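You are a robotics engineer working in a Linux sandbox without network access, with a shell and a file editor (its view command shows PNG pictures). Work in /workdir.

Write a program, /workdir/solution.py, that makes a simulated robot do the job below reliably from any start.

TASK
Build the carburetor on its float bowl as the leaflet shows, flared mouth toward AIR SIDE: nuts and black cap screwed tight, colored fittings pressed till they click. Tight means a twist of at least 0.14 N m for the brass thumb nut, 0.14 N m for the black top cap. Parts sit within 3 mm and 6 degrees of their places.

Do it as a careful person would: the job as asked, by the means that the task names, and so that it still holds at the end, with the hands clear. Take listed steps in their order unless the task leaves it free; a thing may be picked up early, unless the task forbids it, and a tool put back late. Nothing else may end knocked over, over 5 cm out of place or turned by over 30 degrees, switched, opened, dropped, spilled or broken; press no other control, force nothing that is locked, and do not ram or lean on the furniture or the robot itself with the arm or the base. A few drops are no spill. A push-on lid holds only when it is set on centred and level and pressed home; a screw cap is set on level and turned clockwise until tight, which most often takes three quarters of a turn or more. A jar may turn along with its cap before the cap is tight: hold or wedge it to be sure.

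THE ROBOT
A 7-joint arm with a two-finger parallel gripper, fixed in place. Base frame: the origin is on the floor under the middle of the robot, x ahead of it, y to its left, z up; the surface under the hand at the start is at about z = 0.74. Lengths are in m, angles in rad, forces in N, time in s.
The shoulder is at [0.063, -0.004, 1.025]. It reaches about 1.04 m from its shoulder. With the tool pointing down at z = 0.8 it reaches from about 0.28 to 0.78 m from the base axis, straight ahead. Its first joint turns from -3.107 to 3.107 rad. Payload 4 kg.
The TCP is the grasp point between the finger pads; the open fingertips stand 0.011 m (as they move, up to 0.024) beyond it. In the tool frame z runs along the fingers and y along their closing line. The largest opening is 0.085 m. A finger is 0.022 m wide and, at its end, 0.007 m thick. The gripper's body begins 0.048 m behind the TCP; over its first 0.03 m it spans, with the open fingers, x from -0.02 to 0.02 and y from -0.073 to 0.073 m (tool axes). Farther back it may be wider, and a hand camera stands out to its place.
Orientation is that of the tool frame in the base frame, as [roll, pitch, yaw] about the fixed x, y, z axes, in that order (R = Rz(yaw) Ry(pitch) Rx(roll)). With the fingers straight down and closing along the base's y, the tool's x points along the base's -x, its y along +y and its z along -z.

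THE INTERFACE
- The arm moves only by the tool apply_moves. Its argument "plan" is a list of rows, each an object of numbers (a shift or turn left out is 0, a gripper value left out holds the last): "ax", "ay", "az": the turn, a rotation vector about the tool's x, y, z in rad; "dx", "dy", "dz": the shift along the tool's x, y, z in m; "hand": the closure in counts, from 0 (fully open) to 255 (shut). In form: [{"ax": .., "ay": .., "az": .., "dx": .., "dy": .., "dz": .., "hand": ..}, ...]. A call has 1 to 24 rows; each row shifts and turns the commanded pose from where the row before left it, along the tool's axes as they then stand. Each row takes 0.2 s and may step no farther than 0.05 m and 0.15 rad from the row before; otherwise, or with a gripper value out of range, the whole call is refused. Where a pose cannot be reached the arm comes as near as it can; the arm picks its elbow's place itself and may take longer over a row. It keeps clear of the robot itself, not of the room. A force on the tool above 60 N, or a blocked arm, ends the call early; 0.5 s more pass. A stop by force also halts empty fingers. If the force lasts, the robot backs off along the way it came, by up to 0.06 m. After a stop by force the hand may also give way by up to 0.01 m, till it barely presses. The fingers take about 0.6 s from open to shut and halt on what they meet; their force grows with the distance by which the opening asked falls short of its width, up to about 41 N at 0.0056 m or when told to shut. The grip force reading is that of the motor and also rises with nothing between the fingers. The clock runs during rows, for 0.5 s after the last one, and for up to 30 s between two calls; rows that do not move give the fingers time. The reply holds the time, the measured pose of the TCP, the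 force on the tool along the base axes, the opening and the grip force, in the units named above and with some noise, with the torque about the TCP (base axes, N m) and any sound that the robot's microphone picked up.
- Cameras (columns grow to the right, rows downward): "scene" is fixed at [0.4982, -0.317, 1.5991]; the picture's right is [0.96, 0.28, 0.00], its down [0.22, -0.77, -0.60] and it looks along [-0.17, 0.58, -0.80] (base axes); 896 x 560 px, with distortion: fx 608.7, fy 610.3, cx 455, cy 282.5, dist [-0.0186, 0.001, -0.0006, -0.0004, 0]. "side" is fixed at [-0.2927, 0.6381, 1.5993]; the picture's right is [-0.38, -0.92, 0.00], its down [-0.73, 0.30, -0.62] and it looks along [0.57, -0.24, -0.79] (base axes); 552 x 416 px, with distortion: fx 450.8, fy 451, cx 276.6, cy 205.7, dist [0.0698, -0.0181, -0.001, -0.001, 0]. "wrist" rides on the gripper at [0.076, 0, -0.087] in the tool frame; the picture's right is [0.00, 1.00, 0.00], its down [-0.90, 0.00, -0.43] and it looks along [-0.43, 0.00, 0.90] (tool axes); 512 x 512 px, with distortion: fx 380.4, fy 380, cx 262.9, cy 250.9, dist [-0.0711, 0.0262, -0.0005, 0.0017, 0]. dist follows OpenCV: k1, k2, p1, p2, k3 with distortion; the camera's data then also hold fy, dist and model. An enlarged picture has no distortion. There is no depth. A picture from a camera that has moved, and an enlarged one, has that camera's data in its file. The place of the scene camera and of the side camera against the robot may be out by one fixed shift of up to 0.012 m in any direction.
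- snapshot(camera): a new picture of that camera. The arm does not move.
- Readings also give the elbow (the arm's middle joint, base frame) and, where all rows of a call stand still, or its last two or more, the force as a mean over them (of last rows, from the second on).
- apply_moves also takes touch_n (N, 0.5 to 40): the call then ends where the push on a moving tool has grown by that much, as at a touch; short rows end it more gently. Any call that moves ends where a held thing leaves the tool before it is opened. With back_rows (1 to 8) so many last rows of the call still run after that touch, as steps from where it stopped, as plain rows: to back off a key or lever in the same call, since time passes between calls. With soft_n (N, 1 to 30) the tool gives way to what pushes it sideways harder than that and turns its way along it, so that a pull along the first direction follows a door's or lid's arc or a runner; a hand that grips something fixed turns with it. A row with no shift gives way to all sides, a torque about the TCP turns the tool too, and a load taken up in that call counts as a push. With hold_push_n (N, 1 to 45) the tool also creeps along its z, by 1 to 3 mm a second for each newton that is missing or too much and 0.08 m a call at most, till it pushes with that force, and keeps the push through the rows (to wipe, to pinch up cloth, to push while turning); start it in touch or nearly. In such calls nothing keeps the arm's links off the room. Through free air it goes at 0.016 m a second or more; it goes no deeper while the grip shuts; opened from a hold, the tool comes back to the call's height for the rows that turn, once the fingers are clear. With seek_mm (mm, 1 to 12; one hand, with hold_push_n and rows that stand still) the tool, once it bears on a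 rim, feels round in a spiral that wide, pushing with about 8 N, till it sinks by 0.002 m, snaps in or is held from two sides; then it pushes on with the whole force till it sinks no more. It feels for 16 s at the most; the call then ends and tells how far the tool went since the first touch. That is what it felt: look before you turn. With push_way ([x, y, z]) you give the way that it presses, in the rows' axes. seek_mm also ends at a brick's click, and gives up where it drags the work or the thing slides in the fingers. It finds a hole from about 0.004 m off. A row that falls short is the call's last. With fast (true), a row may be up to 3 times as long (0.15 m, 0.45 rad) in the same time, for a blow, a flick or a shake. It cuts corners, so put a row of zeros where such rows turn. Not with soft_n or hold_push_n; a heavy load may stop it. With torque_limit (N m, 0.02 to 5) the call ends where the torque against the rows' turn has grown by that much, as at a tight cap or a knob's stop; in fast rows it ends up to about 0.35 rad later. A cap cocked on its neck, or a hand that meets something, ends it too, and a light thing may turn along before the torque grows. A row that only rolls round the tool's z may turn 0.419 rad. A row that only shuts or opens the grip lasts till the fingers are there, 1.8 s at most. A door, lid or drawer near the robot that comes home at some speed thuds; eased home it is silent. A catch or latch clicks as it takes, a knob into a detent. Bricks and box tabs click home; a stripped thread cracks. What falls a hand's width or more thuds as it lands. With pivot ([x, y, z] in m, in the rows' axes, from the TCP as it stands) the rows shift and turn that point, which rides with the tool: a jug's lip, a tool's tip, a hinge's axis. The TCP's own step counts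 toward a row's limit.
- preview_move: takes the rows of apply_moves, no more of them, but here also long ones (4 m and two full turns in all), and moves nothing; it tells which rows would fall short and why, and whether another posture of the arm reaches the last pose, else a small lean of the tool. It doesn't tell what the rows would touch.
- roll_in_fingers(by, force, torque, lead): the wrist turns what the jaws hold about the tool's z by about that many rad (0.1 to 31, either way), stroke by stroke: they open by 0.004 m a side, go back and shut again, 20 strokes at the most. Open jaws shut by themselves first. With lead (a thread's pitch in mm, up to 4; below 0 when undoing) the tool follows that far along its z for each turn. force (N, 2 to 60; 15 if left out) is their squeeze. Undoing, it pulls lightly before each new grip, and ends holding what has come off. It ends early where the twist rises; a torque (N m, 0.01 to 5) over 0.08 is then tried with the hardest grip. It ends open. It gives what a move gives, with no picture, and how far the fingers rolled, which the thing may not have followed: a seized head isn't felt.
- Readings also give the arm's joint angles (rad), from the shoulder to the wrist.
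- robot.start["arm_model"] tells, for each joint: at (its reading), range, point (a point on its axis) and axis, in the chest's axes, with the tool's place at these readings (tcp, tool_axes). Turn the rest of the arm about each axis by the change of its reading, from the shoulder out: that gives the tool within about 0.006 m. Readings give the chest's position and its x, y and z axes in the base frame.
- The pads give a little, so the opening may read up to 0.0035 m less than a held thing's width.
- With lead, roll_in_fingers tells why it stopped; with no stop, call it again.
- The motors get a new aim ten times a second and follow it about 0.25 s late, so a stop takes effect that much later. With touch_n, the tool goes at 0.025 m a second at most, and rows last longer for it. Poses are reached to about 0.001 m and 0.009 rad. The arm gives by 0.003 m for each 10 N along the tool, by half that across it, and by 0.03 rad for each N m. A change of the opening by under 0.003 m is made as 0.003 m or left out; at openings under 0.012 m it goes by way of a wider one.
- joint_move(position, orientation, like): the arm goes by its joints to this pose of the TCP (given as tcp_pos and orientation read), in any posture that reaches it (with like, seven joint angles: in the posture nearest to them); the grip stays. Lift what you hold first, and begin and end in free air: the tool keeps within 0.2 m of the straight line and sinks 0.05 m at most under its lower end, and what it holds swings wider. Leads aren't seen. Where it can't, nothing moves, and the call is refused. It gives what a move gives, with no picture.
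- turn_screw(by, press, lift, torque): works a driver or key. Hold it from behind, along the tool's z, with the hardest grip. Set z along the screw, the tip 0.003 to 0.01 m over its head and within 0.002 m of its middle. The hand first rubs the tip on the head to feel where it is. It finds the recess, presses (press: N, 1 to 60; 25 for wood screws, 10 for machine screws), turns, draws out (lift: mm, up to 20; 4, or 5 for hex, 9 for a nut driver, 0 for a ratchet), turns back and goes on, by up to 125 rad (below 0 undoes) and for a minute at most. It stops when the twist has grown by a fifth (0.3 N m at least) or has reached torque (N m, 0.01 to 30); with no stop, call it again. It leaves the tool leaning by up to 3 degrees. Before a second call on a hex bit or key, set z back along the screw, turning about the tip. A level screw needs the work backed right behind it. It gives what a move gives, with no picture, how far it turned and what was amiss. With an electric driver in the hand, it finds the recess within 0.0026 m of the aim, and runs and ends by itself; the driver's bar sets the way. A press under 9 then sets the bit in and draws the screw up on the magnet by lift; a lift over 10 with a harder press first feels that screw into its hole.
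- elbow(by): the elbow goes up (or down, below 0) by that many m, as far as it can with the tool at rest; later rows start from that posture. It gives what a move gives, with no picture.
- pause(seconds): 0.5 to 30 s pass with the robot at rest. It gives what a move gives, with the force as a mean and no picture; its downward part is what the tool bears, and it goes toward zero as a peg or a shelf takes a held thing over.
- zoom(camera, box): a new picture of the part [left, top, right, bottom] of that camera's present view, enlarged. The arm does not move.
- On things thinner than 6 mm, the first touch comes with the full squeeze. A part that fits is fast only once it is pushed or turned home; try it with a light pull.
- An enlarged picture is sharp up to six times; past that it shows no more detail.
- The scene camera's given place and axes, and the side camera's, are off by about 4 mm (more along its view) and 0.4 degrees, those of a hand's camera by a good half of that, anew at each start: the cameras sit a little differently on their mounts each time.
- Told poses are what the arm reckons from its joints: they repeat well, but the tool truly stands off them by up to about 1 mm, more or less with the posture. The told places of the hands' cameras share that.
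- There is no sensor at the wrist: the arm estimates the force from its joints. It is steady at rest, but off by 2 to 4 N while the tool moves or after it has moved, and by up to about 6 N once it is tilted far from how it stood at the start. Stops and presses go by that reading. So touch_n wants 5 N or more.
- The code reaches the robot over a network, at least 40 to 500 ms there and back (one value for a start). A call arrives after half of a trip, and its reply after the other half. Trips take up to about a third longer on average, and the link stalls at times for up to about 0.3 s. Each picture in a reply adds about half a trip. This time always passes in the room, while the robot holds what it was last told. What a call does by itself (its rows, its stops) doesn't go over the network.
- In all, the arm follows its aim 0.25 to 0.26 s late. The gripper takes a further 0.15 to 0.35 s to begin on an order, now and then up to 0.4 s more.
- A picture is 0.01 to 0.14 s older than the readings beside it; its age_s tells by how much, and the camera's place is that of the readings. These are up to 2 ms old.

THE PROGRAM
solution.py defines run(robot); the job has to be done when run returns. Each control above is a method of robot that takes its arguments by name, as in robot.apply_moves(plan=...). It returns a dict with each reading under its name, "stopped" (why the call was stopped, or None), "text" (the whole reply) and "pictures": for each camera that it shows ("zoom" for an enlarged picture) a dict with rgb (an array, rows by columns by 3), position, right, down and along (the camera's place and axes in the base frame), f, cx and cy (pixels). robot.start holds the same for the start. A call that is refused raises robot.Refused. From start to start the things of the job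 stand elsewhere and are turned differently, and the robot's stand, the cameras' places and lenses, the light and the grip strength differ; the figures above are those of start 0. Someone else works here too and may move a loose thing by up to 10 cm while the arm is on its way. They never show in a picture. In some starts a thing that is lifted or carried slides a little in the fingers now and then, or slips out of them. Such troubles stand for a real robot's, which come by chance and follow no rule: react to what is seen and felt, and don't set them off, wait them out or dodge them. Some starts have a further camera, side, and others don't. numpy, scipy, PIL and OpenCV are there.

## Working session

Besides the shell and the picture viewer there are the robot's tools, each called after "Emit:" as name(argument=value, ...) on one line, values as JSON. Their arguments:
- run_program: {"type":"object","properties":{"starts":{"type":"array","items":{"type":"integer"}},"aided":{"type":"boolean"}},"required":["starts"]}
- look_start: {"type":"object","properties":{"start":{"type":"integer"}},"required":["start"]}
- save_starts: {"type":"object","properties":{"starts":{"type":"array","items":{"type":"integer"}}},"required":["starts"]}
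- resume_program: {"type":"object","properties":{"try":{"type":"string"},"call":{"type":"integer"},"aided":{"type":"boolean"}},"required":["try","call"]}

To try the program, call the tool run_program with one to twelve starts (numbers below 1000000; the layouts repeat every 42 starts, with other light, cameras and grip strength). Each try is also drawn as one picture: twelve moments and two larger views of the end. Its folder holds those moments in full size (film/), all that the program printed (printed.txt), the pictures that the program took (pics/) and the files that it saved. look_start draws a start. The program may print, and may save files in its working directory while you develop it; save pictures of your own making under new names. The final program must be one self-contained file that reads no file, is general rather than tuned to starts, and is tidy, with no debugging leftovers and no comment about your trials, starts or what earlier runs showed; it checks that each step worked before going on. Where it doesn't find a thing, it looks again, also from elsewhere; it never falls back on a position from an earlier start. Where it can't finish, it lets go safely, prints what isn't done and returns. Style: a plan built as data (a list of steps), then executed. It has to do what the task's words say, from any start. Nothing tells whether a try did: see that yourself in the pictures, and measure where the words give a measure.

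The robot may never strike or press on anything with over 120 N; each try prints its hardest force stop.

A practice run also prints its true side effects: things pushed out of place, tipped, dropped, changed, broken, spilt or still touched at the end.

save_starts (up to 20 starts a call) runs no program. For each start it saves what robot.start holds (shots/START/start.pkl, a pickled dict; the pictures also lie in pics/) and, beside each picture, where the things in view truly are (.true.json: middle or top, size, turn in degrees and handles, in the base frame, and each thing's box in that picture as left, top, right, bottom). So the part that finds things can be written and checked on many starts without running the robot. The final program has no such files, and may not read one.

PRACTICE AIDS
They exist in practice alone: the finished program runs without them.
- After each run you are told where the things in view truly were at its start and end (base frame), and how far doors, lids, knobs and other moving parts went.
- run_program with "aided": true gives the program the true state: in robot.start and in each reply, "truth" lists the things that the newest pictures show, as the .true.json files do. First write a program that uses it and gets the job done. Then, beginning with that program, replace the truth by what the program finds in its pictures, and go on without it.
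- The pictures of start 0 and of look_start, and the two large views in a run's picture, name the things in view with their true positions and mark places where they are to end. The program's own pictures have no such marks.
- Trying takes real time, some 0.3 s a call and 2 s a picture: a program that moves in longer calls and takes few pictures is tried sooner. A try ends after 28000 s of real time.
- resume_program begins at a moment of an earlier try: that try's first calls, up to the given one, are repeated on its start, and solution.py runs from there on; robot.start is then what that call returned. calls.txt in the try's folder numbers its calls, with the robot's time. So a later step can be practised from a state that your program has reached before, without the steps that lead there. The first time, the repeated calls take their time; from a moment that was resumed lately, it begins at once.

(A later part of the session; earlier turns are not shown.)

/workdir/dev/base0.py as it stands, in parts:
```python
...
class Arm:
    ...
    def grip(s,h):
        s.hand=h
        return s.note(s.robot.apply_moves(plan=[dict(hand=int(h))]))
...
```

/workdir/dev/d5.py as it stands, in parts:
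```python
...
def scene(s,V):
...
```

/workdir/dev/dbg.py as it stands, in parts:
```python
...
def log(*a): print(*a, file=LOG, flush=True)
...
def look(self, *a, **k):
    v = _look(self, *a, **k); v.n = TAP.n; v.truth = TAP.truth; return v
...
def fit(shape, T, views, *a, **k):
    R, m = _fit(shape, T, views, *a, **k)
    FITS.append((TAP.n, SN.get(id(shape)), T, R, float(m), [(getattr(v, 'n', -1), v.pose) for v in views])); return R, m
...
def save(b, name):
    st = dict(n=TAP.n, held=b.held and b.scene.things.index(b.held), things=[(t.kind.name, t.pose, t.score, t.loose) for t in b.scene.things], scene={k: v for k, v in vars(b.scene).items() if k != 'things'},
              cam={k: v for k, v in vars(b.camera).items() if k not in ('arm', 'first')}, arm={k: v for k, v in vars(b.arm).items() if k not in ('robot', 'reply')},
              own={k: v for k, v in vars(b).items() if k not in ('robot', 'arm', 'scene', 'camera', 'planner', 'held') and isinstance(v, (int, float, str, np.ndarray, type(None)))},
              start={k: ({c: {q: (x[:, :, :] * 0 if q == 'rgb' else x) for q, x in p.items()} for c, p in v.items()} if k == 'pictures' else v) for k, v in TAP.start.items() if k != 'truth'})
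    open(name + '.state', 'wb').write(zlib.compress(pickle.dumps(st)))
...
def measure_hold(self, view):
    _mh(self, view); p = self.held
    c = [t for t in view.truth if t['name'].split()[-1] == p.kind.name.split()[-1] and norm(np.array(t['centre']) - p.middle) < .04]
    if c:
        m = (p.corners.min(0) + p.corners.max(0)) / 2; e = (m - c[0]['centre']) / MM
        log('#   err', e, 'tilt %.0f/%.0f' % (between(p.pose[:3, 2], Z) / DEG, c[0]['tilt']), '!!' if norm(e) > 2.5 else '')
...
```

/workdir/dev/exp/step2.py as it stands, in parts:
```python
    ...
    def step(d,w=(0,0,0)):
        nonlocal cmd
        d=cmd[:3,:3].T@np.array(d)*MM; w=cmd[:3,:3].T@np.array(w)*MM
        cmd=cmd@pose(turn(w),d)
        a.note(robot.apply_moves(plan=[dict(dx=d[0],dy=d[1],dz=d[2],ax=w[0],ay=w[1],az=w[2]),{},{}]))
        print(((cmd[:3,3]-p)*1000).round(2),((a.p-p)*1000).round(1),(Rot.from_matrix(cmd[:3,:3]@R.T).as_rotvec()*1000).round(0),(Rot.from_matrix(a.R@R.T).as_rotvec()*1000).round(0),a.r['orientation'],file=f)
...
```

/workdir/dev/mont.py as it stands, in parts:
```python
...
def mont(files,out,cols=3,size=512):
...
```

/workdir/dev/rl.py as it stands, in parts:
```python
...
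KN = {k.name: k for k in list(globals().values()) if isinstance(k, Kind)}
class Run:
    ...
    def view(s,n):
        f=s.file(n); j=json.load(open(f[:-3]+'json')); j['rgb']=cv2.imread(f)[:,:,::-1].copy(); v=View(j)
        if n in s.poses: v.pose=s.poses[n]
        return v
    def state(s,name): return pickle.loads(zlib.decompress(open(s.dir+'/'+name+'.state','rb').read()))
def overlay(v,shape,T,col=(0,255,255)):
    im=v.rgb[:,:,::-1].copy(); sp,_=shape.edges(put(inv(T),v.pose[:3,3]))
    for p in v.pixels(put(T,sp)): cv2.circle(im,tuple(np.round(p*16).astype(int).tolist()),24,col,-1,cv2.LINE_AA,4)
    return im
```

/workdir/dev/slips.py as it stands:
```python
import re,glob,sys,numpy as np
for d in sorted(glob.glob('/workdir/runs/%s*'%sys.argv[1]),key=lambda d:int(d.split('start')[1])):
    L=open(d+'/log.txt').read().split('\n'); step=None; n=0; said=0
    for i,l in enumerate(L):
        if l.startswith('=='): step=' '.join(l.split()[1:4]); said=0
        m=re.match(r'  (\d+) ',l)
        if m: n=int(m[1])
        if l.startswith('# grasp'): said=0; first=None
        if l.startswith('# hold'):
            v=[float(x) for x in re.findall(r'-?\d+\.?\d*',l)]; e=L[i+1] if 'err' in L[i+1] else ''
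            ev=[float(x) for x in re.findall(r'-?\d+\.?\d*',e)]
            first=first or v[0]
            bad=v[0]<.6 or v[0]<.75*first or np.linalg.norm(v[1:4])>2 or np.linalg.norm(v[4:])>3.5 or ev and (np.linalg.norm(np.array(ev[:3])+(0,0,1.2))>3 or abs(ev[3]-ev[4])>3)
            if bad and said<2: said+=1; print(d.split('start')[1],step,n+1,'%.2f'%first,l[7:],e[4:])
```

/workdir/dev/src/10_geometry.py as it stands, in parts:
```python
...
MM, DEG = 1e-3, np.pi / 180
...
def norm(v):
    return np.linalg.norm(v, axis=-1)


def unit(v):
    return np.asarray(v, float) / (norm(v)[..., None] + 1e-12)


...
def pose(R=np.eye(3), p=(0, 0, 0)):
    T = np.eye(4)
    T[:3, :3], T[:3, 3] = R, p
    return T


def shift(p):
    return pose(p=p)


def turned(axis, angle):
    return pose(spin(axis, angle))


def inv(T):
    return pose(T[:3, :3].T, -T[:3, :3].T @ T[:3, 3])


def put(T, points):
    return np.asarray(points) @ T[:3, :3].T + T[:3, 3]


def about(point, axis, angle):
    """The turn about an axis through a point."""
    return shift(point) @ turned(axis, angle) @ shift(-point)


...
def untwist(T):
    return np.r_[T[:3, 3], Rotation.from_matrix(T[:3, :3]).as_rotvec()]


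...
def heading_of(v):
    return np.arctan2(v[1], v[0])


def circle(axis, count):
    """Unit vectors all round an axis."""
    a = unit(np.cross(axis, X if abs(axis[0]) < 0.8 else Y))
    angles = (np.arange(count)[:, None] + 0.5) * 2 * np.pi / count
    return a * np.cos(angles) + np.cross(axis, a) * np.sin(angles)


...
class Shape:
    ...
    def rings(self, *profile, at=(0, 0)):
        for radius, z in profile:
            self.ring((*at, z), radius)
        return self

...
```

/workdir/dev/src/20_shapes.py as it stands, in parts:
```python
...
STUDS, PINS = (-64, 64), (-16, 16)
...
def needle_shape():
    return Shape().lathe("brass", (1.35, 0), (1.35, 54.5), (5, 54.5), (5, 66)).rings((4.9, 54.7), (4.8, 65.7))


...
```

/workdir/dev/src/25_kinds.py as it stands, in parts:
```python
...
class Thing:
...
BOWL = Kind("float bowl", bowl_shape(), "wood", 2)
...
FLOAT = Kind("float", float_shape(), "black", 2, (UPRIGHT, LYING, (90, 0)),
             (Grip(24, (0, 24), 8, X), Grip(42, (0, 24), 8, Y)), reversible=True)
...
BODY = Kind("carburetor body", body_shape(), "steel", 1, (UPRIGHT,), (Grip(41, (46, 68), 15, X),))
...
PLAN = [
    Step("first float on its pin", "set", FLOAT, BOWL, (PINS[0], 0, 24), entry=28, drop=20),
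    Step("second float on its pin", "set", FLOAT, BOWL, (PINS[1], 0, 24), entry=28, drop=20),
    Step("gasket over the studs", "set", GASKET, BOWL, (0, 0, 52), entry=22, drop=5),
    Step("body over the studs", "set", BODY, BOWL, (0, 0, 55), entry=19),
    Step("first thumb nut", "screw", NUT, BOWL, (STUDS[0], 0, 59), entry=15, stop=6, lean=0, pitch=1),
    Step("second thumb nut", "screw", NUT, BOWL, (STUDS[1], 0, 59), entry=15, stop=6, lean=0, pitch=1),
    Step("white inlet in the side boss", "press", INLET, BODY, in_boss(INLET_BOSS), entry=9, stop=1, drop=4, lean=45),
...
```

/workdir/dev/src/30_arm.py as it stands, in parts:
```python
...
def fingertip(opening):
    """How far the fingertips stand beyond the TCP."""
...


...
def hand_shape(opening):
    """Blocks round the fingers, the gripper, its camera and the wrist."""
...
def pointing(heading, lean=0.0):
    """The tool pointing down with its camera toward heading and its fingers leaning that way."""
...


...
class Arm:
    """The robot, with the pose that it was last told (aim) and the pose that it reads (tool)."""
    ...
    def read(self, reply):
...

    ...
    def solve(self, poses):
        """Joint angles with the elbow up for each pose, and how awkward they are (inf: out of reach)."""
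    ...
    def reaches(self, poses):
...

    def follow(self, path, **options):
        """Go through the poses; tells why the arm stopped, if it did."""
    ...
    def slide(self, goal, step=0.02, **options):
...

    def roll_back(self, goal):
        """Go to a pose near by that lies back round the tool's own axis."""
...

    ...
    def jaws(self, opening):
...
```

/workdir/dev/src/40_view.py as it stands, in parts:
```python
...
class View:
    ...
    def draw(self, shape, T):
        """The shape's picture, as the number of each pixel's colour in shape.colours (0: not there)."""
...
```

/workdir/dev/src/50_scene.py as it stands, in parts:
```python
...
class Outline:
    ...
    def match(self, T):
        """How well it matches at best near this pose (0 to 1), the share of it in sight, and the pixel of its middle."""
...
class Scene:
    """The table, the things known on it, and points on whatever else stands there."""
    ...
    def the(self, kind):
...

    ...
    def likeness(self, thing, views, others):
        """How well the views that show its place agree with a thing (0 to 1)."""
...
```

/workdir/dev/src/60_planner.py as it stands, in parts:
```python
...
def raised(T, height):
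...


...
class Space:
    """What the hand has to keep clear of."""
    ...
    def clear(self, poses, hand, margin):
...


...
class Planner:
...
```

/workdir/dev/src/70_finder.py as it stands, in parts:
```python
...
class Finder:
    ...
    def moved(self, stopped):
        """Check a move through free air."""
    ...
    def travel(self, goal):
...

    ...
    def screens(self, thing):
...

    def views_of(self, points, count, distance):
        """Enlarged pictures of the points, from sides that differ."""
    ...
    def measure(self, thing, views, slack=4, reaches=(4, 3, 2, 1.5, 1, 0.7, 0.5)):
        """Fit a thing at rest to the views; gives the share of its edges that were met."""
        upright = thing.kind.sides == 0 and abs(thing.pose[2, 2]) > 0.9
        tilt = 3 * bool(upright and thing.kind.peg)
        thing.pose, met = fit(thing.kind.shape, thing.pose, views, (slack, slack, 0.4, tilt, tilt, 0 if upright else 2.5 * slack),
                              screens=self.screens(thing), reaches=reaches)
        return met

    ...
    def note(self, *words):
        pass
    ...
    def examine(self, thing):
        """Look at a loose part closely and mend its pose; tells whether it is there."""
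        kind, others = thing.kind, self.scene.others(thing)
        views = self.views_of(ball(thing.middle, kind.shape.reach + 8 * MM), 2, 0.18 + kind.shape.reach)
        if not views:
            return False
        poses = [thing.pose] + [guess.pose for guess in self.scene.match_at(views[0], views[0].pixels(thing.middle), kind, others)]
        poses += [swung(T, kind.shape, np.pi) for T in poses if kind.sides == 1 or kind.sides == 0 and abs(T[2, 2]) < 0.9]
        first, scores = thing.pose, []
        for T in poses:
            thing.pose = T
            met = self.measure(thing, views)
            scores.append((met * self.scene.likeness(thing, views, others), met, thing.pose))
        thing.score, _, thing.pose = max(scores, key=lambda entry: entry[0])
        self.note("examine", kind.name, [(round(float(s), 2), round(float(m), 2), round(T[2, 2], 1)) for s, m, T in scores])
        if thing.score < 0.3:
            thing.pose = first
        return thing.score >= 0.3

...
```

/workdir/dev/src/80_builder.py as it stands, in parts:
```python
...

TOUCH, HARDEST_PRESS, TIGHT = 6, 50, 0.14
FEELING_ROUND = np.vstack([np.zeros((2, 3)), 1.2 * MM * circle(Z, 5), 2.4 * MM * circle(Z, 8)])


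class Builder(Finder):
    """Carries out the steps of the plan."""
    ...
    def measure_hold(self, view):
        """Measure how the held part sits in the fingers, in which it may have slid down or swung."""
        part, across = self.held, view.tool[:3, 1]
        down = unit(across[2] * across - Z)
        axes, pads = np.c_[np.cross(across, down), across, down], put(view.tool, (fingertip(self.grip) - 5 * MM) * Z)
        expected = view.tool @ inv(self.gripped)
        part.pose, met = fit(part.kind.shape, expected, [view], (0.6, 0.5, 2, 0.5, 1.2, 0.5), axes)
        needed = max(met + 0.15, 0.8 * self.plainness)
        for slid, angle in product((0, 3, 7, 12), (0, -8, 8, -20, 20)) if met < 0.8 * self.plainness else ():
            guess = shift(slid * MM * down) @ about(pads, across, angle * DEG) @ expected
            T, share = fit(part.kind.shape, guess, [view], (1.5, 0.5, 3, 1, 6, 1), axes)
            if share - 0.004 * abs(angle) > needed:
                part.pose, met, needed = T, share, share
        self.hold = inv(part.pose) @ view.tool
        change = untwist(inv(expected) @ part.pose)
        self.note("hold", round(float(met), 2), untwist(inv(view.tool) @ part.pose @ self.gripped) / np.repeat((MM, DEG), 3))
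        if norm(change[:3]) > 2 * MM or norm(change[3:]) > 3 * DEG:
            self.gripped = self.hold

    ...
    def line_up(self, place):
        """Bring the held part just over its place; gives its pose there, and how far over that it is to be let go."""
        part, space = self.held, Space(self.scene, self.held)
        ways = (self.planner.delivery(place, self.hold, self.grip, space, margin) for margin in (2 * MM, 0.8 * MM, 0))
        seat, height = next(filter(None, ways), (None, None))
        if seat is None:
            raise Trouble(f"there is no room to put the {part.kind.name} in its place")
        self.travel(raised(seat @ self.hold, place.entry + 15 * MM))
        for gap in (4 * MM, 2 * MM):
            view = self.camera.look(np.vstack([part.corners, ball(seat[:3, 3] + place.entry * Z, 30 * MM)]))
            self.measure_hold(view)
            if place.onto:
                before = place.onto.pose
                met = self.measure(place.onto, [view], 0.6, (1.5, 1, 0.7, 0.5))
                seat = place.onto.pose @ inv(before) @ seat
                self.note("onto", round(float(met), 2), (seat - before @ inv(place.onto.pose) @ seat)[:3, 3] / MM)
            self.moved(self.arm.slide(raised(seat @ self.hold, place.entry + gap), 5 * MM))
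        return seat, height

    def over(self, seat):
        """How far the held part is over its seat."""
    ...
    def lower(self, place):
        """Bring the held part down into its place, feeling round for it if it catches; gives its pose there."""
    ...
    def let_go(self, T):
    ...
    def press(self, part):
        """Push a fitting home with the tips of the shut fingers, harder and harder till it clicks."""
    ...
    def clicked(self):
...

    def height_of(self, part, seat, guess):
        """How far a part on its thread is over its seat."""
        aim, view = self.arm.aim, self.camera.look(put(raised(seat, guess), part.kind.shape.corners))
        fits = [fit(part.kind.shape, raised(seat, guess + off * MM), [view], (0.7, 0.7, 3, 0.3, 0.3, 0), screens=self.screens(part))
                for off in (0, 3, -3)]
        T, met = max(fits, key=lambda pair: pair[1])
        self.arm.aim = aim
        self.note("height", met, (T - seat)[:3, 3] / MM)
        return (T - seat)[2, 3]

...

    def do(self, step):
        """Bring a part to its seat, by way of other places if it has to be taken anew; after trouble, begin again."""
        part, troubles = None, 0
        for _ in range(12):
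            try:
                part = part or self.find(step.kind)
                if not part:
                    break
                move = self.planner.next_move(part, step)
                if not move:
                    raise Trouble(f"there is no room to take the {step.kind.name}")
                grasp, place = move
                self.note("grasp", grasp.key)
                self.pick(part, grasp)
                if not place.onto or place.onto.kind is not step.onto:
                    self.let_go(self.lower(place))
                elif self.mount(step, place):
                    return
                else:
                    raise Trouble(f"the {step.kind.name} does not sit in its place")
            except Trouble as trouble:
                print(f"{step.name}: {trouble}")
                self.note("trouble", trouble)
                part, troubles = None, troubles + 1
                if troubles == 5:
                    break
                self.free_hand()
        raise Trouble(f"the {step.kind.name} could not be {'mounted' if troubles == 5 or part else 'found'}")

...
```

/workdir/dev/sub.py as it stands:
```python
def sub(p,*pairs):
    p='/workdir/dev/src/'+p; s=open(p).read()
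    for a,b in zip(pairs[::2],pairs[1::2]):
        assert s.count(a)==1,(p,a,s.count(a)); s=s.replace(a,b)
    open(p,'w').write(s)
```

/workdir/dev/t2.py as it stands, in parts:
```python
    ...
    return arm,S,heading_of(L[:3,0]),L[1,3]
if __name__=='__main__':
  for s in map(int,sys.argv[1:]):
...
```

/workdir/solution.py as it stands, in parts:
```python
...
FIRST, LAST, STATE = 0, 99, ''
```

View /workdir/dev/a.png

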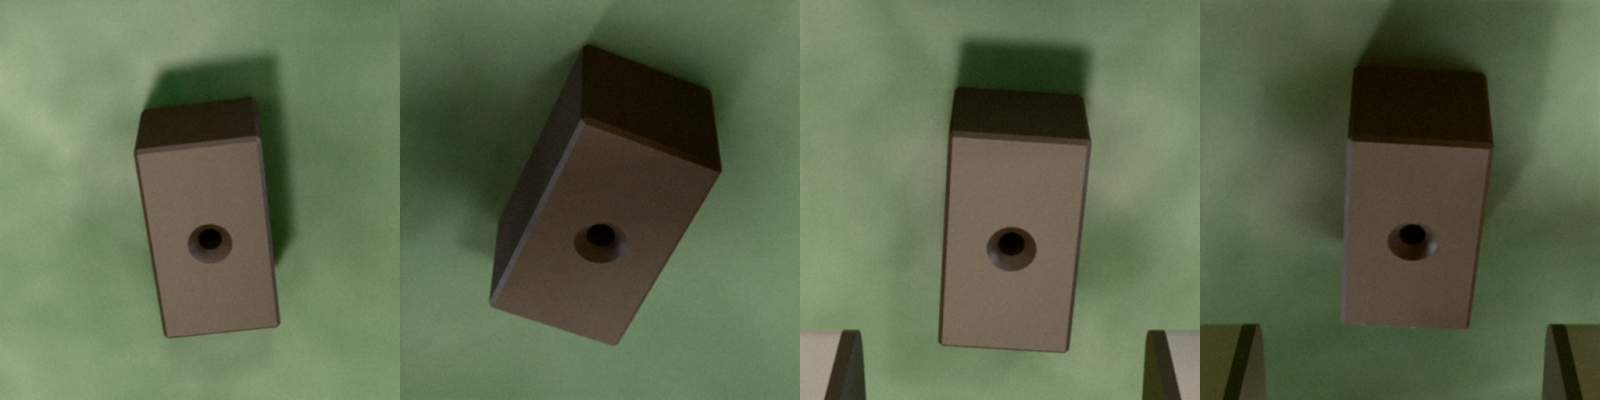

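```bash
cd /workdir; cp -r dev/src dev/src_026; python3 - <<'E'
import sys,re; sys.path.insert(0,'dev')
from sub import sub
s=open('dev/src/80_builder.py').read()
a=s.index('    def height_of('); b=s.index('    def do(self')
new='''    def let_twist(self):
        """Turn on a little, open the fingers and turn on again; gives the torque that went with the grip."""
        arm, torques = self.arm, []
        for number, angle in enumerate((10, 3, 3, 1, 1, 1)):
            if number == 3:
                arm.jaws(self.grip + 7 * MM)
            arm.follow([arm.aim @ turned(Z, angle * DEG)])
            torques.append(arm.torque[2])
        self.note("twist", np.mean(torques[:3]) - np.mean(torques[3:]), np.array(torques) * 100)
        return np.mean(torques[:3]) - np.mean(torques[3:])

    def screw(self, seat, pitch):
        """Turn the held part home, stroke by stroke, till the twist has been felt twice; tells whether it was."""
        arm, part, hold = self.arm, self.held, self.hold
        arc = self.planner.arc(seat @ hold, self.grip, Space(self.scene, part), 2 * MM)[1] - 5 * DEG
        first = height = self.over(seat)
        felt = []
        while True:
            nearly_home = height < pitch * arc / (2 * np.pi) + 0.5 * MM
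            angle = arc - 19 * DEG * nearly_home
            starting, height = height > first - MM, max(height - pitch * angle / (2 * np.pi), 0)
            low = raised(seat, height - (1.5 if starting else 0.4) * MM)
            turns = np.linspace(0, angle, 2 + int(angle / (0.14 if starting else 0.3)))
            arm.follow([low @ turned(Z, -turn) @ hold for turn in turns], torque_limit=0.4)
            if nearly_home:
                felt.append(self.let_twist() > TIGHT + 0.01)
                if sum(felt[-3:]) == 2 or len(felt) == 30:
                    return any(felt)
            else:
                arm.jaws(self.grip + 7 * MM)
            hold = pose(pointing(heading_of(hold[:3, 0])), hold[2, 3] * Z)
            arm.roll_back(raised(seat, height) @ hold)
            arm.jaws(self.grip - part.kind.squeeze * MM if len(felt) < 10 else 0)
            self.moved(None)

    def square_up(self, part, seat):
        """Push on a float's inner face with the edges of both fingertips, which turns it square on its pin."""
        arm, opening, lean = self.arm, 20 * MM, 32 * DEG
        out = unit((seat - self.scene.the(BOWL).pose)[:3, 3] * (1, 1, 0))
        along, across = -np.cos(lean) * Z - np.sin(lean) * out, np.cos(lean) * out - np.sin(lean) * Z
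        edge = seat[:3, 3] + (FLOAT.shape.top - 3 * MM) * Z - 15.5 * MM * out
        point = edge - fingertip(opening) * along - 11 * MM * across
        space = Space(self.scene, part)
        tools = [pose(np.c_[x, np.cross(along, x), along], point) for x in (across, -across)]
        tools = [T for T in tools if space.clear([raised(T, 8 * MM), raised(T, 35 * MM)], hand_shape(opening), 2 * MM) and arm.reaches(T)[0]]
        if tools:
            T = tools[arm.solve(tools)[1].argmin()]
            arm.jaws(opening)
            self.travel(raised(T, 35 * MM))
            self.moved(arm.slide(raised(T, 6 * MM)))
            arm.slide(T, MM, touch_n=1.5 * TOUCH)
            arm.slide(shift(4 * MM * out) @ arm.aim, 0.7 * MM, touch_n=1.5 * TOUCH)
            self.note("squared", (arm.tool - T)[:3, 3] @ out / MM, (arm.tool - T)[2, 3] / MM, arm.force)
            self.moved(arm.follow([raised(T, MM), raised(T, 8 * MM), raised(T, 35 * MM)]))

    def inspect(self, part, seat, count):
        """Measure a part that should be on its seat, in so many further views.

        Gives how far its top is off, how far it leans and how far it is turned, or inf if it does not show there.
        """
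        kind, top = part.kind, shift(part.kind.shape.top * Z)
        views = [self.camera.look(part.corners)] + (self.views_of(part.corners, count, 0.18 + kind.shape.reach) if count else [])
        play = 0.7 if len(views) == 1 else 2
        fits = [fit(kind.shape, raised(seat, height * MM) @ turned(Z, turn * DEG), views,
                    (play, play, 3, 2 * play, 2 * play, 6 * bool(kind.sides)), screens=self.screens(part)) + (height,)
                for height, turn in product((0, 4, 8, 14, 20), (0, -7, 7) if kind is FLOAT else (0,))]
        part.pose, met, _ = max(fits, key=lambda entry: entry[1] - 0.005 * entry[2])
        off = untwist(inv(seat @ top) @ part.pose @ top)
        self.note("check", round(float(met), 2), off / np.repeat((MM, DEG), 3))
        return np.array([norm(off[:3]), norm(off[3:5]), abs(off[5])]) if met > 0.5 else np.full(3, np.inf)

    def mount(self, step, place):
        """Put the held part in its place and fasten it; tells whether it then sits there."""
        part, fast = self.held, False
        self.arm.sounds.clear()
        seat = self.lower(place)
        if step.way == "screw":
            fast = self.screw(seat, step.pitch * MM)
        self.let_go(seat)
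        if step.way == "press":
            fast = self.clicked() or self.press(part) or self.press(part)
        allowed = 2 * SEATED if fast else SEATED
        off = self.inspect(part, seat, 2 * (step.kind in (FLOAT, BODY)))
        for _ in range(3 * (step.way == "square")):
            if off[0] < 2 * allowed[0] and off[2] > 2.5 * DEG:
                self.square_up(part, seat)
                off = self.inspect(part, seat, 2)
        if (off > allowed).any():
            part.pose = seat
            off = self.inspect(part, seat, 3)
        if (off > allowed).any():
            return False
        part.pose, part.loose = part.pose if step.kind is BODY else seat, False
        if step.way in ("screw", "press") and not fast:
            print(f"Not sure that this is fast: {step.name}")
        return True

'''
open('dev/src/80_builder.py','w').write(s[:a]+new+s[b:])
sub('80_builder.py',
'TOUCH, HARDEST_PRESS, TIGHT = 6, 50, 0.14\n','TOUCH, HARDEST_PRESS, TIGHT = 6, 50, 0.14\nSEATED = np.array([3 * MM, 6 * DEG, 5.5 * DEG])\n',
'''        self.travel(raised(seat @ self.hold, place.entry + 15 * MM))
        for gap in''','''        self.travel(raised(seat @ self.hold, place.entry + 15 * MM))
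        planned = seat
        for gap in''',
'''                before = place.onto.pose
                met = self.measure(place.onto, [view], 0.6, (1.5, 1, 0.7, 0.5))
                seat = place.onto.pose @ inv(before) @ seat
                self.note("onto", round(float(met), 2), (seat - before @ inv(place.onto.pose) @ seat)[:3, 3] / MM)
''','''                known = place.onto.pose
                met = self.measure(place.onto, [view], 0.6, (1.5, 1, 0.7, 0.5))
                seat, place.onto.pose = place.onto.pose @ inv(known) @ planned, known
                self.note("onto", round(float(met), 2), (seat - planned)[:3, 3] / MM)
''',
'''        part.pose, met = fit(part.kind.shape, expected, [view], (0.6, 0.5, 2, 0.5, 1.2, 0.5), axes)
''','''        spins = part.kind is BODY
        part.pose, met = fit(part.kind.shape, expected, [view], (0.6, 0.5, 2, 0.5, 1.2, 0.5 + 2 * spins), axes)
''',
'''        for slid, angle in product((0, 3, 7, 12), (0, -8, 8, -20, 20)) if met < 0.8 * self.plainness else ():
            guess = shift(slid * MM * down) @ about(pads, across, angle * DEG) @ expected
            T, share = fit(part.kind.shape, guess, [view], (1.5, 0.5, 3, 1, 6, 1), axes)
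''','''        slips = product((0, 3, 7, 12), (0, -8, 8, -20, 20), (0, -5, 5) if spins else (0,))
        for slid, angle, turn in slips if met < 0.8 * self.plainness else ():
            guess = shift(slid * MM * down) @ about(pads, across, angle * DEG) @ expected @ turned(Z, turn * DEG)
            T, share = fit(part.kind.shape, guess, [view], (1.5, 0.5, 3, 1, 6, 1 + 2 * spins), axes)
''')
sub('25_kinds.py','''"set", FLOAT, BOWL, (PINS[0]''','''"square", FLOAT, BOWL, (PINS[0]''','''"set", FLOAT, BOWL, (PINS[1]''','''"square", FLOAT, BOWL, (PINS[1]''',
'(STUDS[0], 0, 59), entry=15, stop=6','(STUDS[0], 0, 59.5), entry=14.5, stop=6','(STUDS[1], 0, 59), entry=15, stop=6','(STUDS[1], 0, 59.5), entry=14.5, stop=6')
sub('20_shapes.py','.rings((4.9, 54.7), (4.8, 65.7))','.rings((1, 0.3), (4.9, 54.7), (4.8, 65.7))')
sub('70_finder.py','tilt = 3 * bool(','tilt = 1.2 * bool(',
'''            scores.append((met * self.scene.likeness(thing, views, others), met, thing.pose))
''','''            shows_hole = kind is FLOAT and abs(T[2, 2]) > 0.9  # on its side, a float has the same outline
            scores.append((met * self.scene.likeness(thing, views, others) * (1 + 0.09 * shows_hole), met, thing.pose))
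''')
E
for s in 6 9; do awk '/^== 3/,/^== 4/' runs/026_start$s/log.txt | grep -E "^#|zoom" | cut -c1-130 | head -14; done; python3 dev/slips.py 026 | cut -c1-150 | head -40
```

```text
# examine carburetor body [(0.59, 0.81, 1.0), (0.58, 0.8, 1.0), (0.29, 0.41, 1.0), (0.33, 0.48, 1.0)]
# grasp (41, 0, 51.5, 0, 0)
# confirm 0.85 [0.2 0.3 0. ]
# confirm 0.89 [-0.3  0.4  0. ]
# off [ 0.2 -0.3 -0.4]
# hold 0.86 [ 0.1  0.   0.2  0.3 -0.1 -0.2]
#   err [-1.7 -0.4 -1.5] tilt 0/0 
# hold 0.50 [ 0.4  0.2  1.3  0.  -0.4 -0.4]
#   err [-0.2  0.3  3.3] tilt 1/1 !!
# onto 0.93 [-0.3 -0.7  0.1]
# hold 0.52 [ 0.5  0.1  1.   0.  -0.6 -0.4]
#   err [0.3 0.4 3.3] tilt 0/2 !!
# onto 0.95 [-0.  -0.1  0. ]
# over 23.05
# examine carburetor body [(0.69, 0.8, 1.0), (0.69, 0.81, 1.0), (0.41, 0.52, 1.0), (0.34, 0.44, 1.0)]
# grasp (41, 0, 51.5, 0, 0)
# confirm 0.79 [-0.   0.1 -0. ]
# confirm 0.79 [-0.1 -0.  -0. ]
# off [ 0.2 -0.3  0.3]
# hold 0.80 [ 0.  -0.1  0.  -0.  -0.  -0. ]
#   err [-0.9  2.6 -0.6] tilt 0/0 !!
# hold 0.42 [ 0.4 -0.   1.1 -0.  -0.4  0.3]
#   err [1.3 1.9 3.2] tilt 1/1 !!
# onto 0.89 [-0.4 -0.1  0.1]
# hold 0.46 [ 0.5  0.2  1.1 -0.1 -0.5  0.3]
#   err [1.8 1.2 3.3] tilt 0/2 !!
# onto 0.97 [ 0.2  0.2 -0. ]
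# over 22.31
1 7 blue choke 802 0.48 0.48 [ 0.5  0.4  0.2  0.  -0.7  0. ] err [-0.8 -1.4 -1.4] tilt 93/92 
1 10 needle in 921 0.98 0.98 [ 3.2  0.6  1.   0.5 -8.7  0. ] err [ 1.9 -0.2 -1.5] tilt 5/4 
1 13 red boot 1090 0.80 0.80 [ 0.3  0.4  0.1 -0.  -0.6 -0. ] err [ 2.8 -2.5 -1.4] tilt 90/90 !!
2 3 body over 134 0.84 0.82 [-0.1  0.1  0.2 -0.   0.3 -0.1] err [ 1.4  2.6 -0.4] tilt 0/0 !!
3 3 body over 158 0.74 0.77 [-0.5  0.2  3.5 -0.1  1.2  1.4] err [ 2.   1.9 -1.4] tilt 1/2 !!
5 3 body over 136 0.78 0.67 [ 0.1 -0.2  3.4 -0.3  0.2 -1.4] err [ 0.5 -1.5 -0.6] tilt 0/1 
5 4 first thumb 188 0.92 0.85 [-0.   0.   2.6 -0.2  0.7  0. ] err [-0.6 -0.6 -1.3] tilt 1/0 
5 5 second thumb 406 0.89 0.72 [-0.5  0.1 -1.5  0.   0.9  0.3] err [-0.1 -2.4 -4.2] tilt 91/92 !!
5 5 second thumb 408 0.89 0.75 [-0.3  0.1 -1.7  0.   0.2  0.3] err [ 0.2 -1.9 -3.7] tilt 89/91 !!
5 7 blue choke 865 0.63 0.63 [ 0.4  0.1  0.2 -0.1 -0.2 -0.1] err [-2.1 -2.  -3. ] tilt 92/92 !!
5 7 blue choke 869 0.63 0.91 [ 0.9  0.2 -0.3  0.  -0.5  0. ] err [-0.2 -1.4  1.8] tilt 0/1 
5 13 red boot 1207 0.98 0.98 [ 0.1  0.2  0.2 -0.  -0.1  0.1] err [-2.5 -2.6 -1.7] tilt 90/90 !!
6 3 body over 133 0.86 0.50 [ 0.4  0.2  1.3  0.  -0.4 -0.4] err [-0.2  0.3  3.3] tilt 1/1 !!
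6 3 body over 135 0.86 0.52 [ 0.5  0.1  1.   0.  -0.6 -0.4] err [0.3 0.4 3.3] tilt 0/2 !!
6 5 second thumb 568 0.99 0.98 [ 2.  -0.1 -0.6 -0.   0.2 -0. ] err [-1.7  0.4  0.5] tilt 0/0 
6 7 blue choke 798 0.58 0.58 [ 0.5 -0.2  0.1 -0.1 -0.7 -0.1] err [-2.5  2.3 -1.3] tilt 93/92 !!
6 12 black cap 972 0.96 0.92 [ 1.1 -0.   6.8  0.3  2.6 -0.1] err [-1.1 -0.6 -0.6] tilt 3/2 
8 4 first thumb 181 0.95 0.95 [-0.  -0.2  0.  -0.1  0.1 -0.1] err [-3.1 -0.3 -2.1] tilt 90/90 !!
8 7 blue choke 634 0.69 0.69 [-0.   0.  -0.4 -0.   0.1 -0. ] err [-1.3 -0.6 -1.7] tilt 5/0 
8 7 blue choke 638 0.69 0.73 [ 0.1  0.  -0.6 -0.  -0.4 -0. ] err [-0.3 -0.8 -1. ] tilt 0/5 
9 3 body over 130 0.80 0.42 [ 0.4 -0.   1.1 -0.  -0.4  0.3] err [1.3 1.9 3.2] tilt 1/1 !!
9 3 body over 132 0.80 0.46 [ 0.5  0.2  1.1 -0.1 -0.5  0.3] err [1.8 1.2 3.3] tilt 0/2 !!
10 7 blue choke 636 0.78 0.78 [ 0.2  0.   0.1 -0.  -0.2 -0. ] err [ 2.9 -1.7 -1.6] tilt 92/92 !!
11 5 second thumb 565 0.99 0.99 [5.4 0.2 9.9 0.1 0.2 0.1] err [-0.1  1.2 -0.1] tilt 90/90 
11 7 blue choke 867 0.76 0.76 [-0.4  0.3 -0.6 -0.   0.7 -0. ] err [ 1.3 -0.6  0.3] tilt 4/0 
11 7 blue choke 871 0.76 0.81 [-0.3  0.2 -0.7 -0.   0.5  0. ] err [ 0.8 -0.1 -0.4] tilt 0/4 
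11 10 needle in 963 0.94 0.94 [ 2.   0.8  0.1  0.8 -7.3  0. ] err [ 0.4 -0.7 -0.3] tilt 8/3 
11 10 needle in 967 0.94 0.99 [-0.1  0.   0.2 -0.   0.1 -0. ] err [-0.2 -2.  -1.1] tilt 0/5 
11 13 red boot 1141 0.96 0.97 [-0.1  0.4  0.   0.   0.2  0. ] err [ 2.8  1.8 -0.5] tilt 90/90 !!
11 13 red boot 1155 0.80 0.80 [ 0.4  0.4  0.2 -0.1 -0.5 -0.1] err [ 2.8  2.3 -0.6] tilt 91/90 !!
13 1 second float 78 0.52 0.52 [ 0.7  0.4  0.2 -0.  -1.6  0.2] err [ 1.8 -1.  -0.9] tilt 91/0 
13 1 second float 82 0.52 0.51 [ 0.6  0.3  0.1 -0.  -2.1  0.2] err [ 1.3 -0.2  0.1] tilt 1/91 
13 1 second float 100 0.73 0.73 [ 0.4  0.5  0.1 -0.  -1.   0.1] err [ 1.5 -0.1 -0.7] tilt 1/90 
13 1 second float 104 0.73 0.74 [-0.6  0.5 -0.4 -0.   1.2  0.1] err [ 1.6 -1.  -0.4] tilt 2/90 
13 3 body over 280 0.80 0.72 [ 0.1  0.3  0.2  0.  -0.1 -0.1] err [ 2.8  1.2 -1.6] tilt 0/0 !!
13 5 second thumb 533 0.97 0.82 [-0.4  0.4  2.5 -0.2  1.6  0. ] err [-0.  -0.6 -0.3] tilt 1/0 
13 7 blue choke 985 0.55 0.55 [ 0.5  0.5  0.2  0.1 -0.6  0.1] err [ 0.  -1.4 -1.1] tilt 92/92 
13 10 needle in 1093 0.98 0.98 [ 2.9  0.9  1.6  0.6 -8.2  0.1] err [ 2.9 -1.3 -1.5] tilt 6/3 !!
13 10 needle in 1097 0.98 0.96 [-0.2  0.1  0.1 -0.   0.2 -0. ] err [-0.4 -1.8 -2.8] tilt 0/4 !!
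```

```bash
cd /workdir; cat > dev/h2.py <<'E'
"h2.py RUN:view ... : redo measure_hold offline"
import sys; exec(open('/workdir/dev/rl.py').read()); from mont import mont
ims=[]
for a in sys.argv[1:]:
    name,n=a.split(':'); n=int(n); r=Run(name)
    ln=min(int(f[4:-6]) for f in os.listdir(r.dir) if f.startswith('line') and int(f[4:-6])>=n); st=r.state('line%d'%ln)
    b=Builder.__new__(Builder); vars(b).update(st['own']); k,*rest=st['things'][st['held']]; b.held=Thing(KN[k],*rest)
    v=r.view(n); v.tool=v.told@inv(st['cam']['told']); v.blind|=v.draw(hand_shape(b.grip),v.tool)>0
    f=[f for f in r.fits if f[0]==n][0]; b.gripped=inv(f[2])@v.tool
    b.note=lambda *w:print(a,b.plainness,*w); b.measure_hold(v); ims.append(overlay(v,b.held.kind.shape,b.held.pose))
mont(ims,'/workdir/dev/a.png',4,480)
E
python3 dev/h2.py 026_start6:133 026_start9:130 026_start3:158 026_start5:136 026_start1_x:0 2>&1 | tail -5; python3 dev/h2.py 026_start6:133 026_start9:130 026_start3:158 026_start5:136 >/dev/null
```

```text
  File "/workdir/dev/h2.py", line 10, in <module>
    b.note=lambda *w:print(a,b.plainness,*w); b.measure_hold(v); ims.append(overlay(v,b.held.kind.shape,b.held.pose))
                                              ~~~~~~~~~~~~~~^^^
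  File "<string>", line 1567, in measure_hold
AttributeError: 'Builder' object has no attribute 'plainness'Traceback (most recent call last):
  File "/workdir/dev/h2.py", line 10, in <module>
    b.note=lambda *w:print(a,b.plainness,*w); b.measure_hold(v); ims.append(overlay(v,b.held.kind.shape,b.held.pose))
                                              ~~~~~~~~~~~~~~^^^
  File "<string>", line 1567, in measure_hold
AttributeError: 'Builder' object has no attribute 'plainness'
```

View /workdir/dev/a.png

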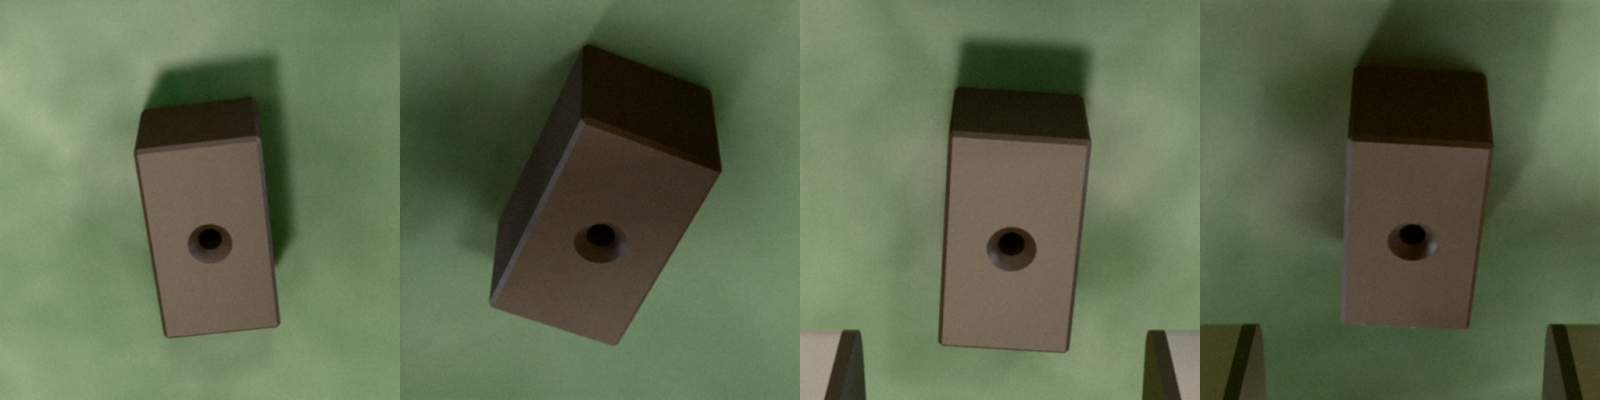

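```bash
cd /workdir; sed -i 's/isinstance(v, (int, float, str, np.ndarray, type(None)))/isinstance(v, (int, float, str, np.ndarray, np.floating, type(None)))/' dev/dbg.py; sed -i "s/vars(b).update(st\['own'\]);/b.plainness=.84; vars(b).update(st['own']);/" dev/h2.py; python3 dev/h2.py 026_start6:133 026_start9:130 026_start3:158 026_start5:136
```

```text
026_start6:133 0.84 hold 0.84 [-0.15 -0.08  4.06 -0.16  0.97 -3.93]
026_start9:130 0.84 hold 0.76 [-0.48  0.13  6.3   0.22  0.43  3.94]
026_start3:158 0.84 hold 0.76 [-0.52  0.19  3.5  -0.09  1.27  1.52]
026_start5:136 0.84 hold 0.75 [-0.23  0.21  3.9  -0.12  1.06 -3.17]
```

View /workdir/dev/a.png

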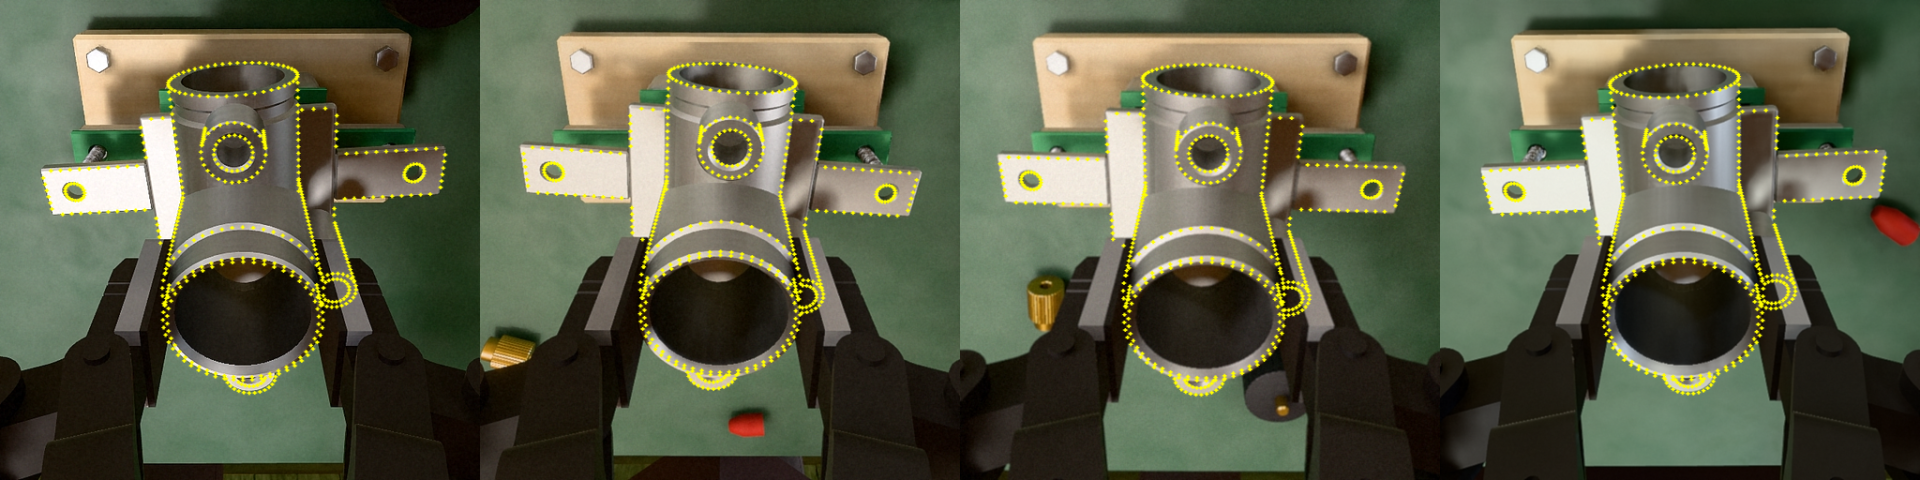

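```bash
cd /workdir; cat > dev/p1.py <<'E'
"p1.py RUN STATE: plan view of a saved state"
import sys; exec(open('/workdir/dev/rl.py').read())
class Fake:
    def __init__(s,st): s.start=st
def load(name,state):
    r=Run(name); st=r.state(state); arm=Arm(Fake(st['start'])); vars(arm).update(st['arm']); S=Scene(); vars(S).update(st['scene'])
    S.things=[Thing(KN[k],*x) for k,*x in st['things']]; return arm,S,Planner(arm,S)
def plan_view(S,size=700,extra=()):
    im=np.full((size,size,3),255,np.uint8); B=inv(S.the(BOWL).pose); k=size/1.3
    px=lambda p:(put(B,p)[...,:2]*(k,-k)+(size/2,size*.55)).astype(int)
    cv2.polylines(im,[cv2.convexHull(px(S.top).astype(np.int32))],True,(0,150,0))
    for p,z in zip(px(S.clutter),S.clutter[:,2]): cv2.circle(im,tuple(map(int,p)),2,(0,0,255) if z>S.table+.03 else (0,200,255),-1)
    for t in S.things:
        for p in px(put(t.pose,t.kind.shape.skin))[::2]: cv2.circle(im,tuple(map(int,p)),0,(120,0,0) if t.loose else (130,130,130),-1)
        if t.loose: cv2.putText(im,t.kind.name.split()[-1],tuple(map(int,px(t.middle)+6)),0,.4,(0,0,0))
    cv2.circle(im,tuple(map(int,px(np.zeros(3)))),8,(0,0,0),2)
    return im
if __name__=='__main__':
    ims=[plan_view(load(*a.split(':'))[1]) for a in sys.argv[1:]]
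    cv2.imwrite('/workdir/dev/a.png',np.hstack(ims))
E
python3 dev/p1.py 026_start2:step13 026_start13:step11; for s in 2:13 13:11; do awk "/^== ${s#*:}/,0" runs/026_start${s%:*}/log.txt | grep -E "^#" | cut -c1-150 | head -4; done
```

```text
# examine red cable boot [(0.84, 0.95, -0.0), (0.34, 0.45, 1.0), (0.84, 0.95, 0.0), (0.25, 0.32, 0.0), (0.31, 0.4, -0.0)]
# trouble there is no room to take the red cable boot
# examine red cable boot [(0.81, 0.96, 0.0), (0.3, 0.43, 1.0), (0.82, 0.96, -0.0), (0.27, 0.36, 0.0), (0.31, 0.4, 0.0)]
# trouble there is no room to take the red cable boot
# examine slide spring [(0.21, 0.32, -0.0), (0.15, 0.3, 1.0), (0.29, 0.45, -0.0), (0.17, 0.26, 0.0), (0.35, 0.54, 0.0)]
# trouble there is no room to take the slide spring
# examine slide spring [(0.33, 0.5, -0.0), (0.16, 0.32, 1.0), (0.31, 0.48, -0.0), (0.28, 0.43, -0.0), (0.35, 0.53, -0.0)]
# trouble there is no room to take the slide spring
```

View /workdir/dev/a.png

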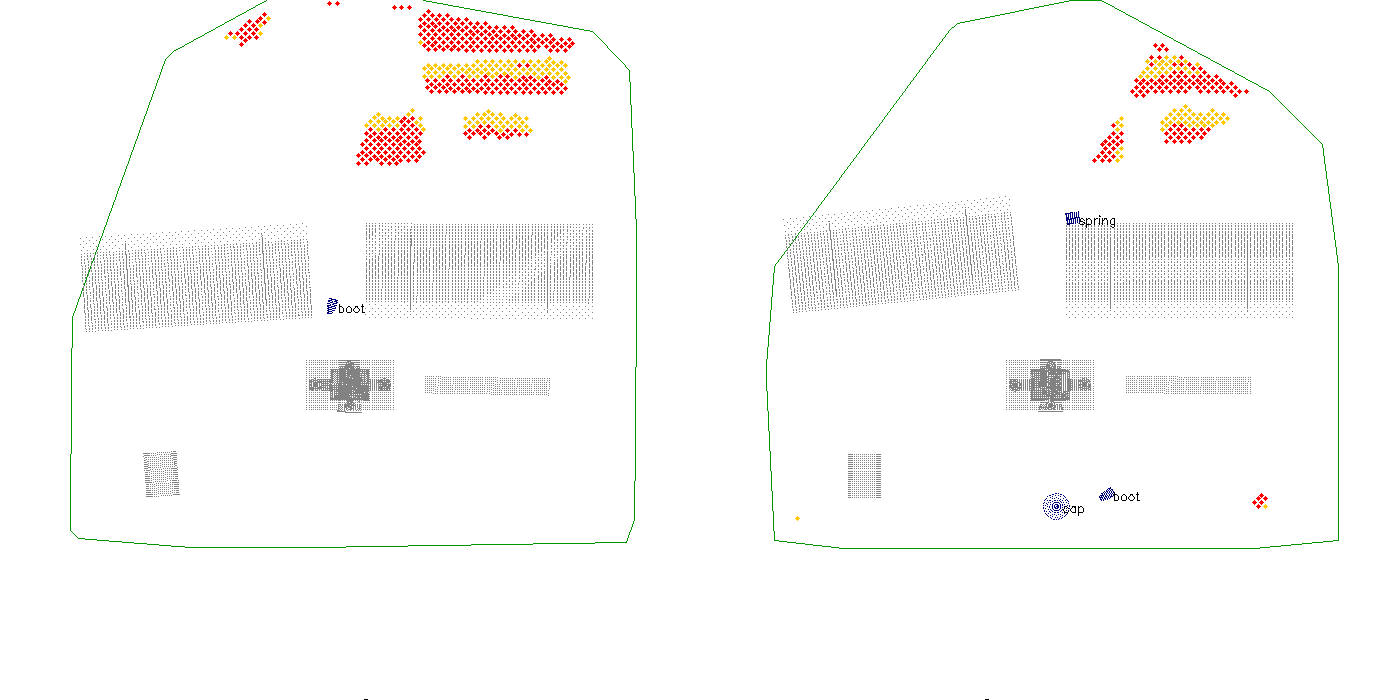

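```bash
cd /workdir; python3 - <<'E'
import glob,re,collections
c=collections.defaultdict(list)
for d in sorted(glob.glob('runs/026*')+glob.glob('runs/02[345]*')):
    for l in open(d+'/log.txt'):
        m=re.match(r'# examine (.*?) (\[.*\])',l)
        if m: c[m[1]].append(max(eval(m[2]))[0])
for k,v in c.items(): print(k,len(v),' '.join('%d'%round(100*x) for x in sorted(v)))
E
grep -h "^thing slide spring" runs/026*/log.txt; grep "^thing" runs/026_start13/log.txt
```

```text
white fuel inlet 12 68 70 71 72 74 74 75 80 80 81 81 84
blue choke plunger 13 78 79 80 80 80 81 82 83 83 83 85 85 86
throttle slide 12 45 57 60 62 62 63 63 67 68 69 70 75
jet needle 12 56 60 61 61 63 64 65 67 67 67 68 68
slide spring 18 2 33 35 35 35 36 37 48 69 75 81 82 84 87 87 87 88 92
black top cap 11 68 68 74 74 74 75 75 76 77 77 78
red cable boot 17 0 0 77 80 81 82 82 83 83 83 84 84 85 85 86 87 88
float 36 31 58 61 63 64 66 67 71 72 72 72 72 72 73 73 74 75 77 78 78 78 79 79 79 80 81 82 82 83 84 84 85 85 85 87 90
gasket 27 53 55 58 58 58 59 60 61 61 61 61 61 62 65 66 67 69 69 70 71 72 72 72 73 73 73 76
yellow vent cap 11 84 84 85 85 85 85 86 86 87 88 90
carburetor body 15 56 59 60 60 61 61 61 63 64 64 65 65 69 71 72
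thumb nut 44 0 1 1 2 2 3 4 4 5 6 6 6 9 12 23 33 68 74 76 77 77 78 78 78 79 79 79 80 80 81 82 82 82 83 83 84 84 84 85 85 85 86 88 89
thing slide spring 0.73 [-73.3 -55.8  11.4] up 1.0 45
thing slide spring 0.76 [ 55.  304.1  10. ] up 0.0 107
thing slide spring 0.74 [  84.1 -242.7   11.5] up 1.0 45
thing slide spring 0.75 [ 42.  310.2  10. ] up 0.0 -174
thing slide spring 0.79 [ 323.1 -174.1   11.6] up 1.0 45
thing slide spring 0.81 [460.3  57.3  11.7] up 1.0 45
thing slide spring 0.75 [ 202.9 -159.6   11.8] up 1.0 45
thing slide spring 0.72 [   4.  -208.1   11.6] up 1.0 45
thing slide spring 0.82 [ 376.8 -108.2   11.6] up 1.0 90
thing slide spring 0.84 [ 203.  -135.8   11.5] up 1.0 45
thing slide spring 0.76 [ 265.1 -236.5   11.7] up 1.0 45
thing slide spring 0.71 [-122.9  299.    10. ] up -0.0 -155
thing float bowl 0.75 [-0.  0. 37.] up 1.0 0
thing leaflet stand 0.76 [-276.8  242.4  134. ] up 1.0 6
thing leaflet stand 0.55 [239.7 212.8 134. ] up 1.0 180
thing rack 0.77 [256.1   0.2  14.8] up 1.0 -0
thing gasket 0.67 [-345.1 -169.    15.4] up 1.0 180
thing cradle 0.00 [-345.1 -169.     6.9] up 1.0 180
thing carburetor body 0.85 [-160.8   -9.6   38.7] up 1.0 80
thing black top cap 0.81 [  11.2 -225.6   17.7] up 1.0 45
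thing float 0.88 [ 141.3 -136.3   11.4] up -0.0 -174
thing float 0.87 [-302.4   69.8   11.3] up 1.0 166
thing red cable boot 0.75 [ 104.6 -204.     7.8] up 0.0 -173
thing blue choke plunger 0.77 [182.6  57.5   8. ] up -0.0 49
thing white fuel inlet 0.82 [345.4   0.5  38.7] up 1.0 45
thing thumb nut 0.82 [-215.  -177.3   10.9] up -0.0 -175
thing thumb nut 0.80 [  -7.7 -117.2   10.6] up -0.0 -173
thing yellow vent cap 0.82 [285.5   0.9  33.3] up 1.0 45
thing jet needle 0.66 [165.1   4.9  37.8] up 1.0 45
thing slide spring 0.75 [ 42.  310.2  10. ] up 0.0 -174
thing throttle slide 0.90 [ 299.7 -154.6   28.7] up 1.0 45
```

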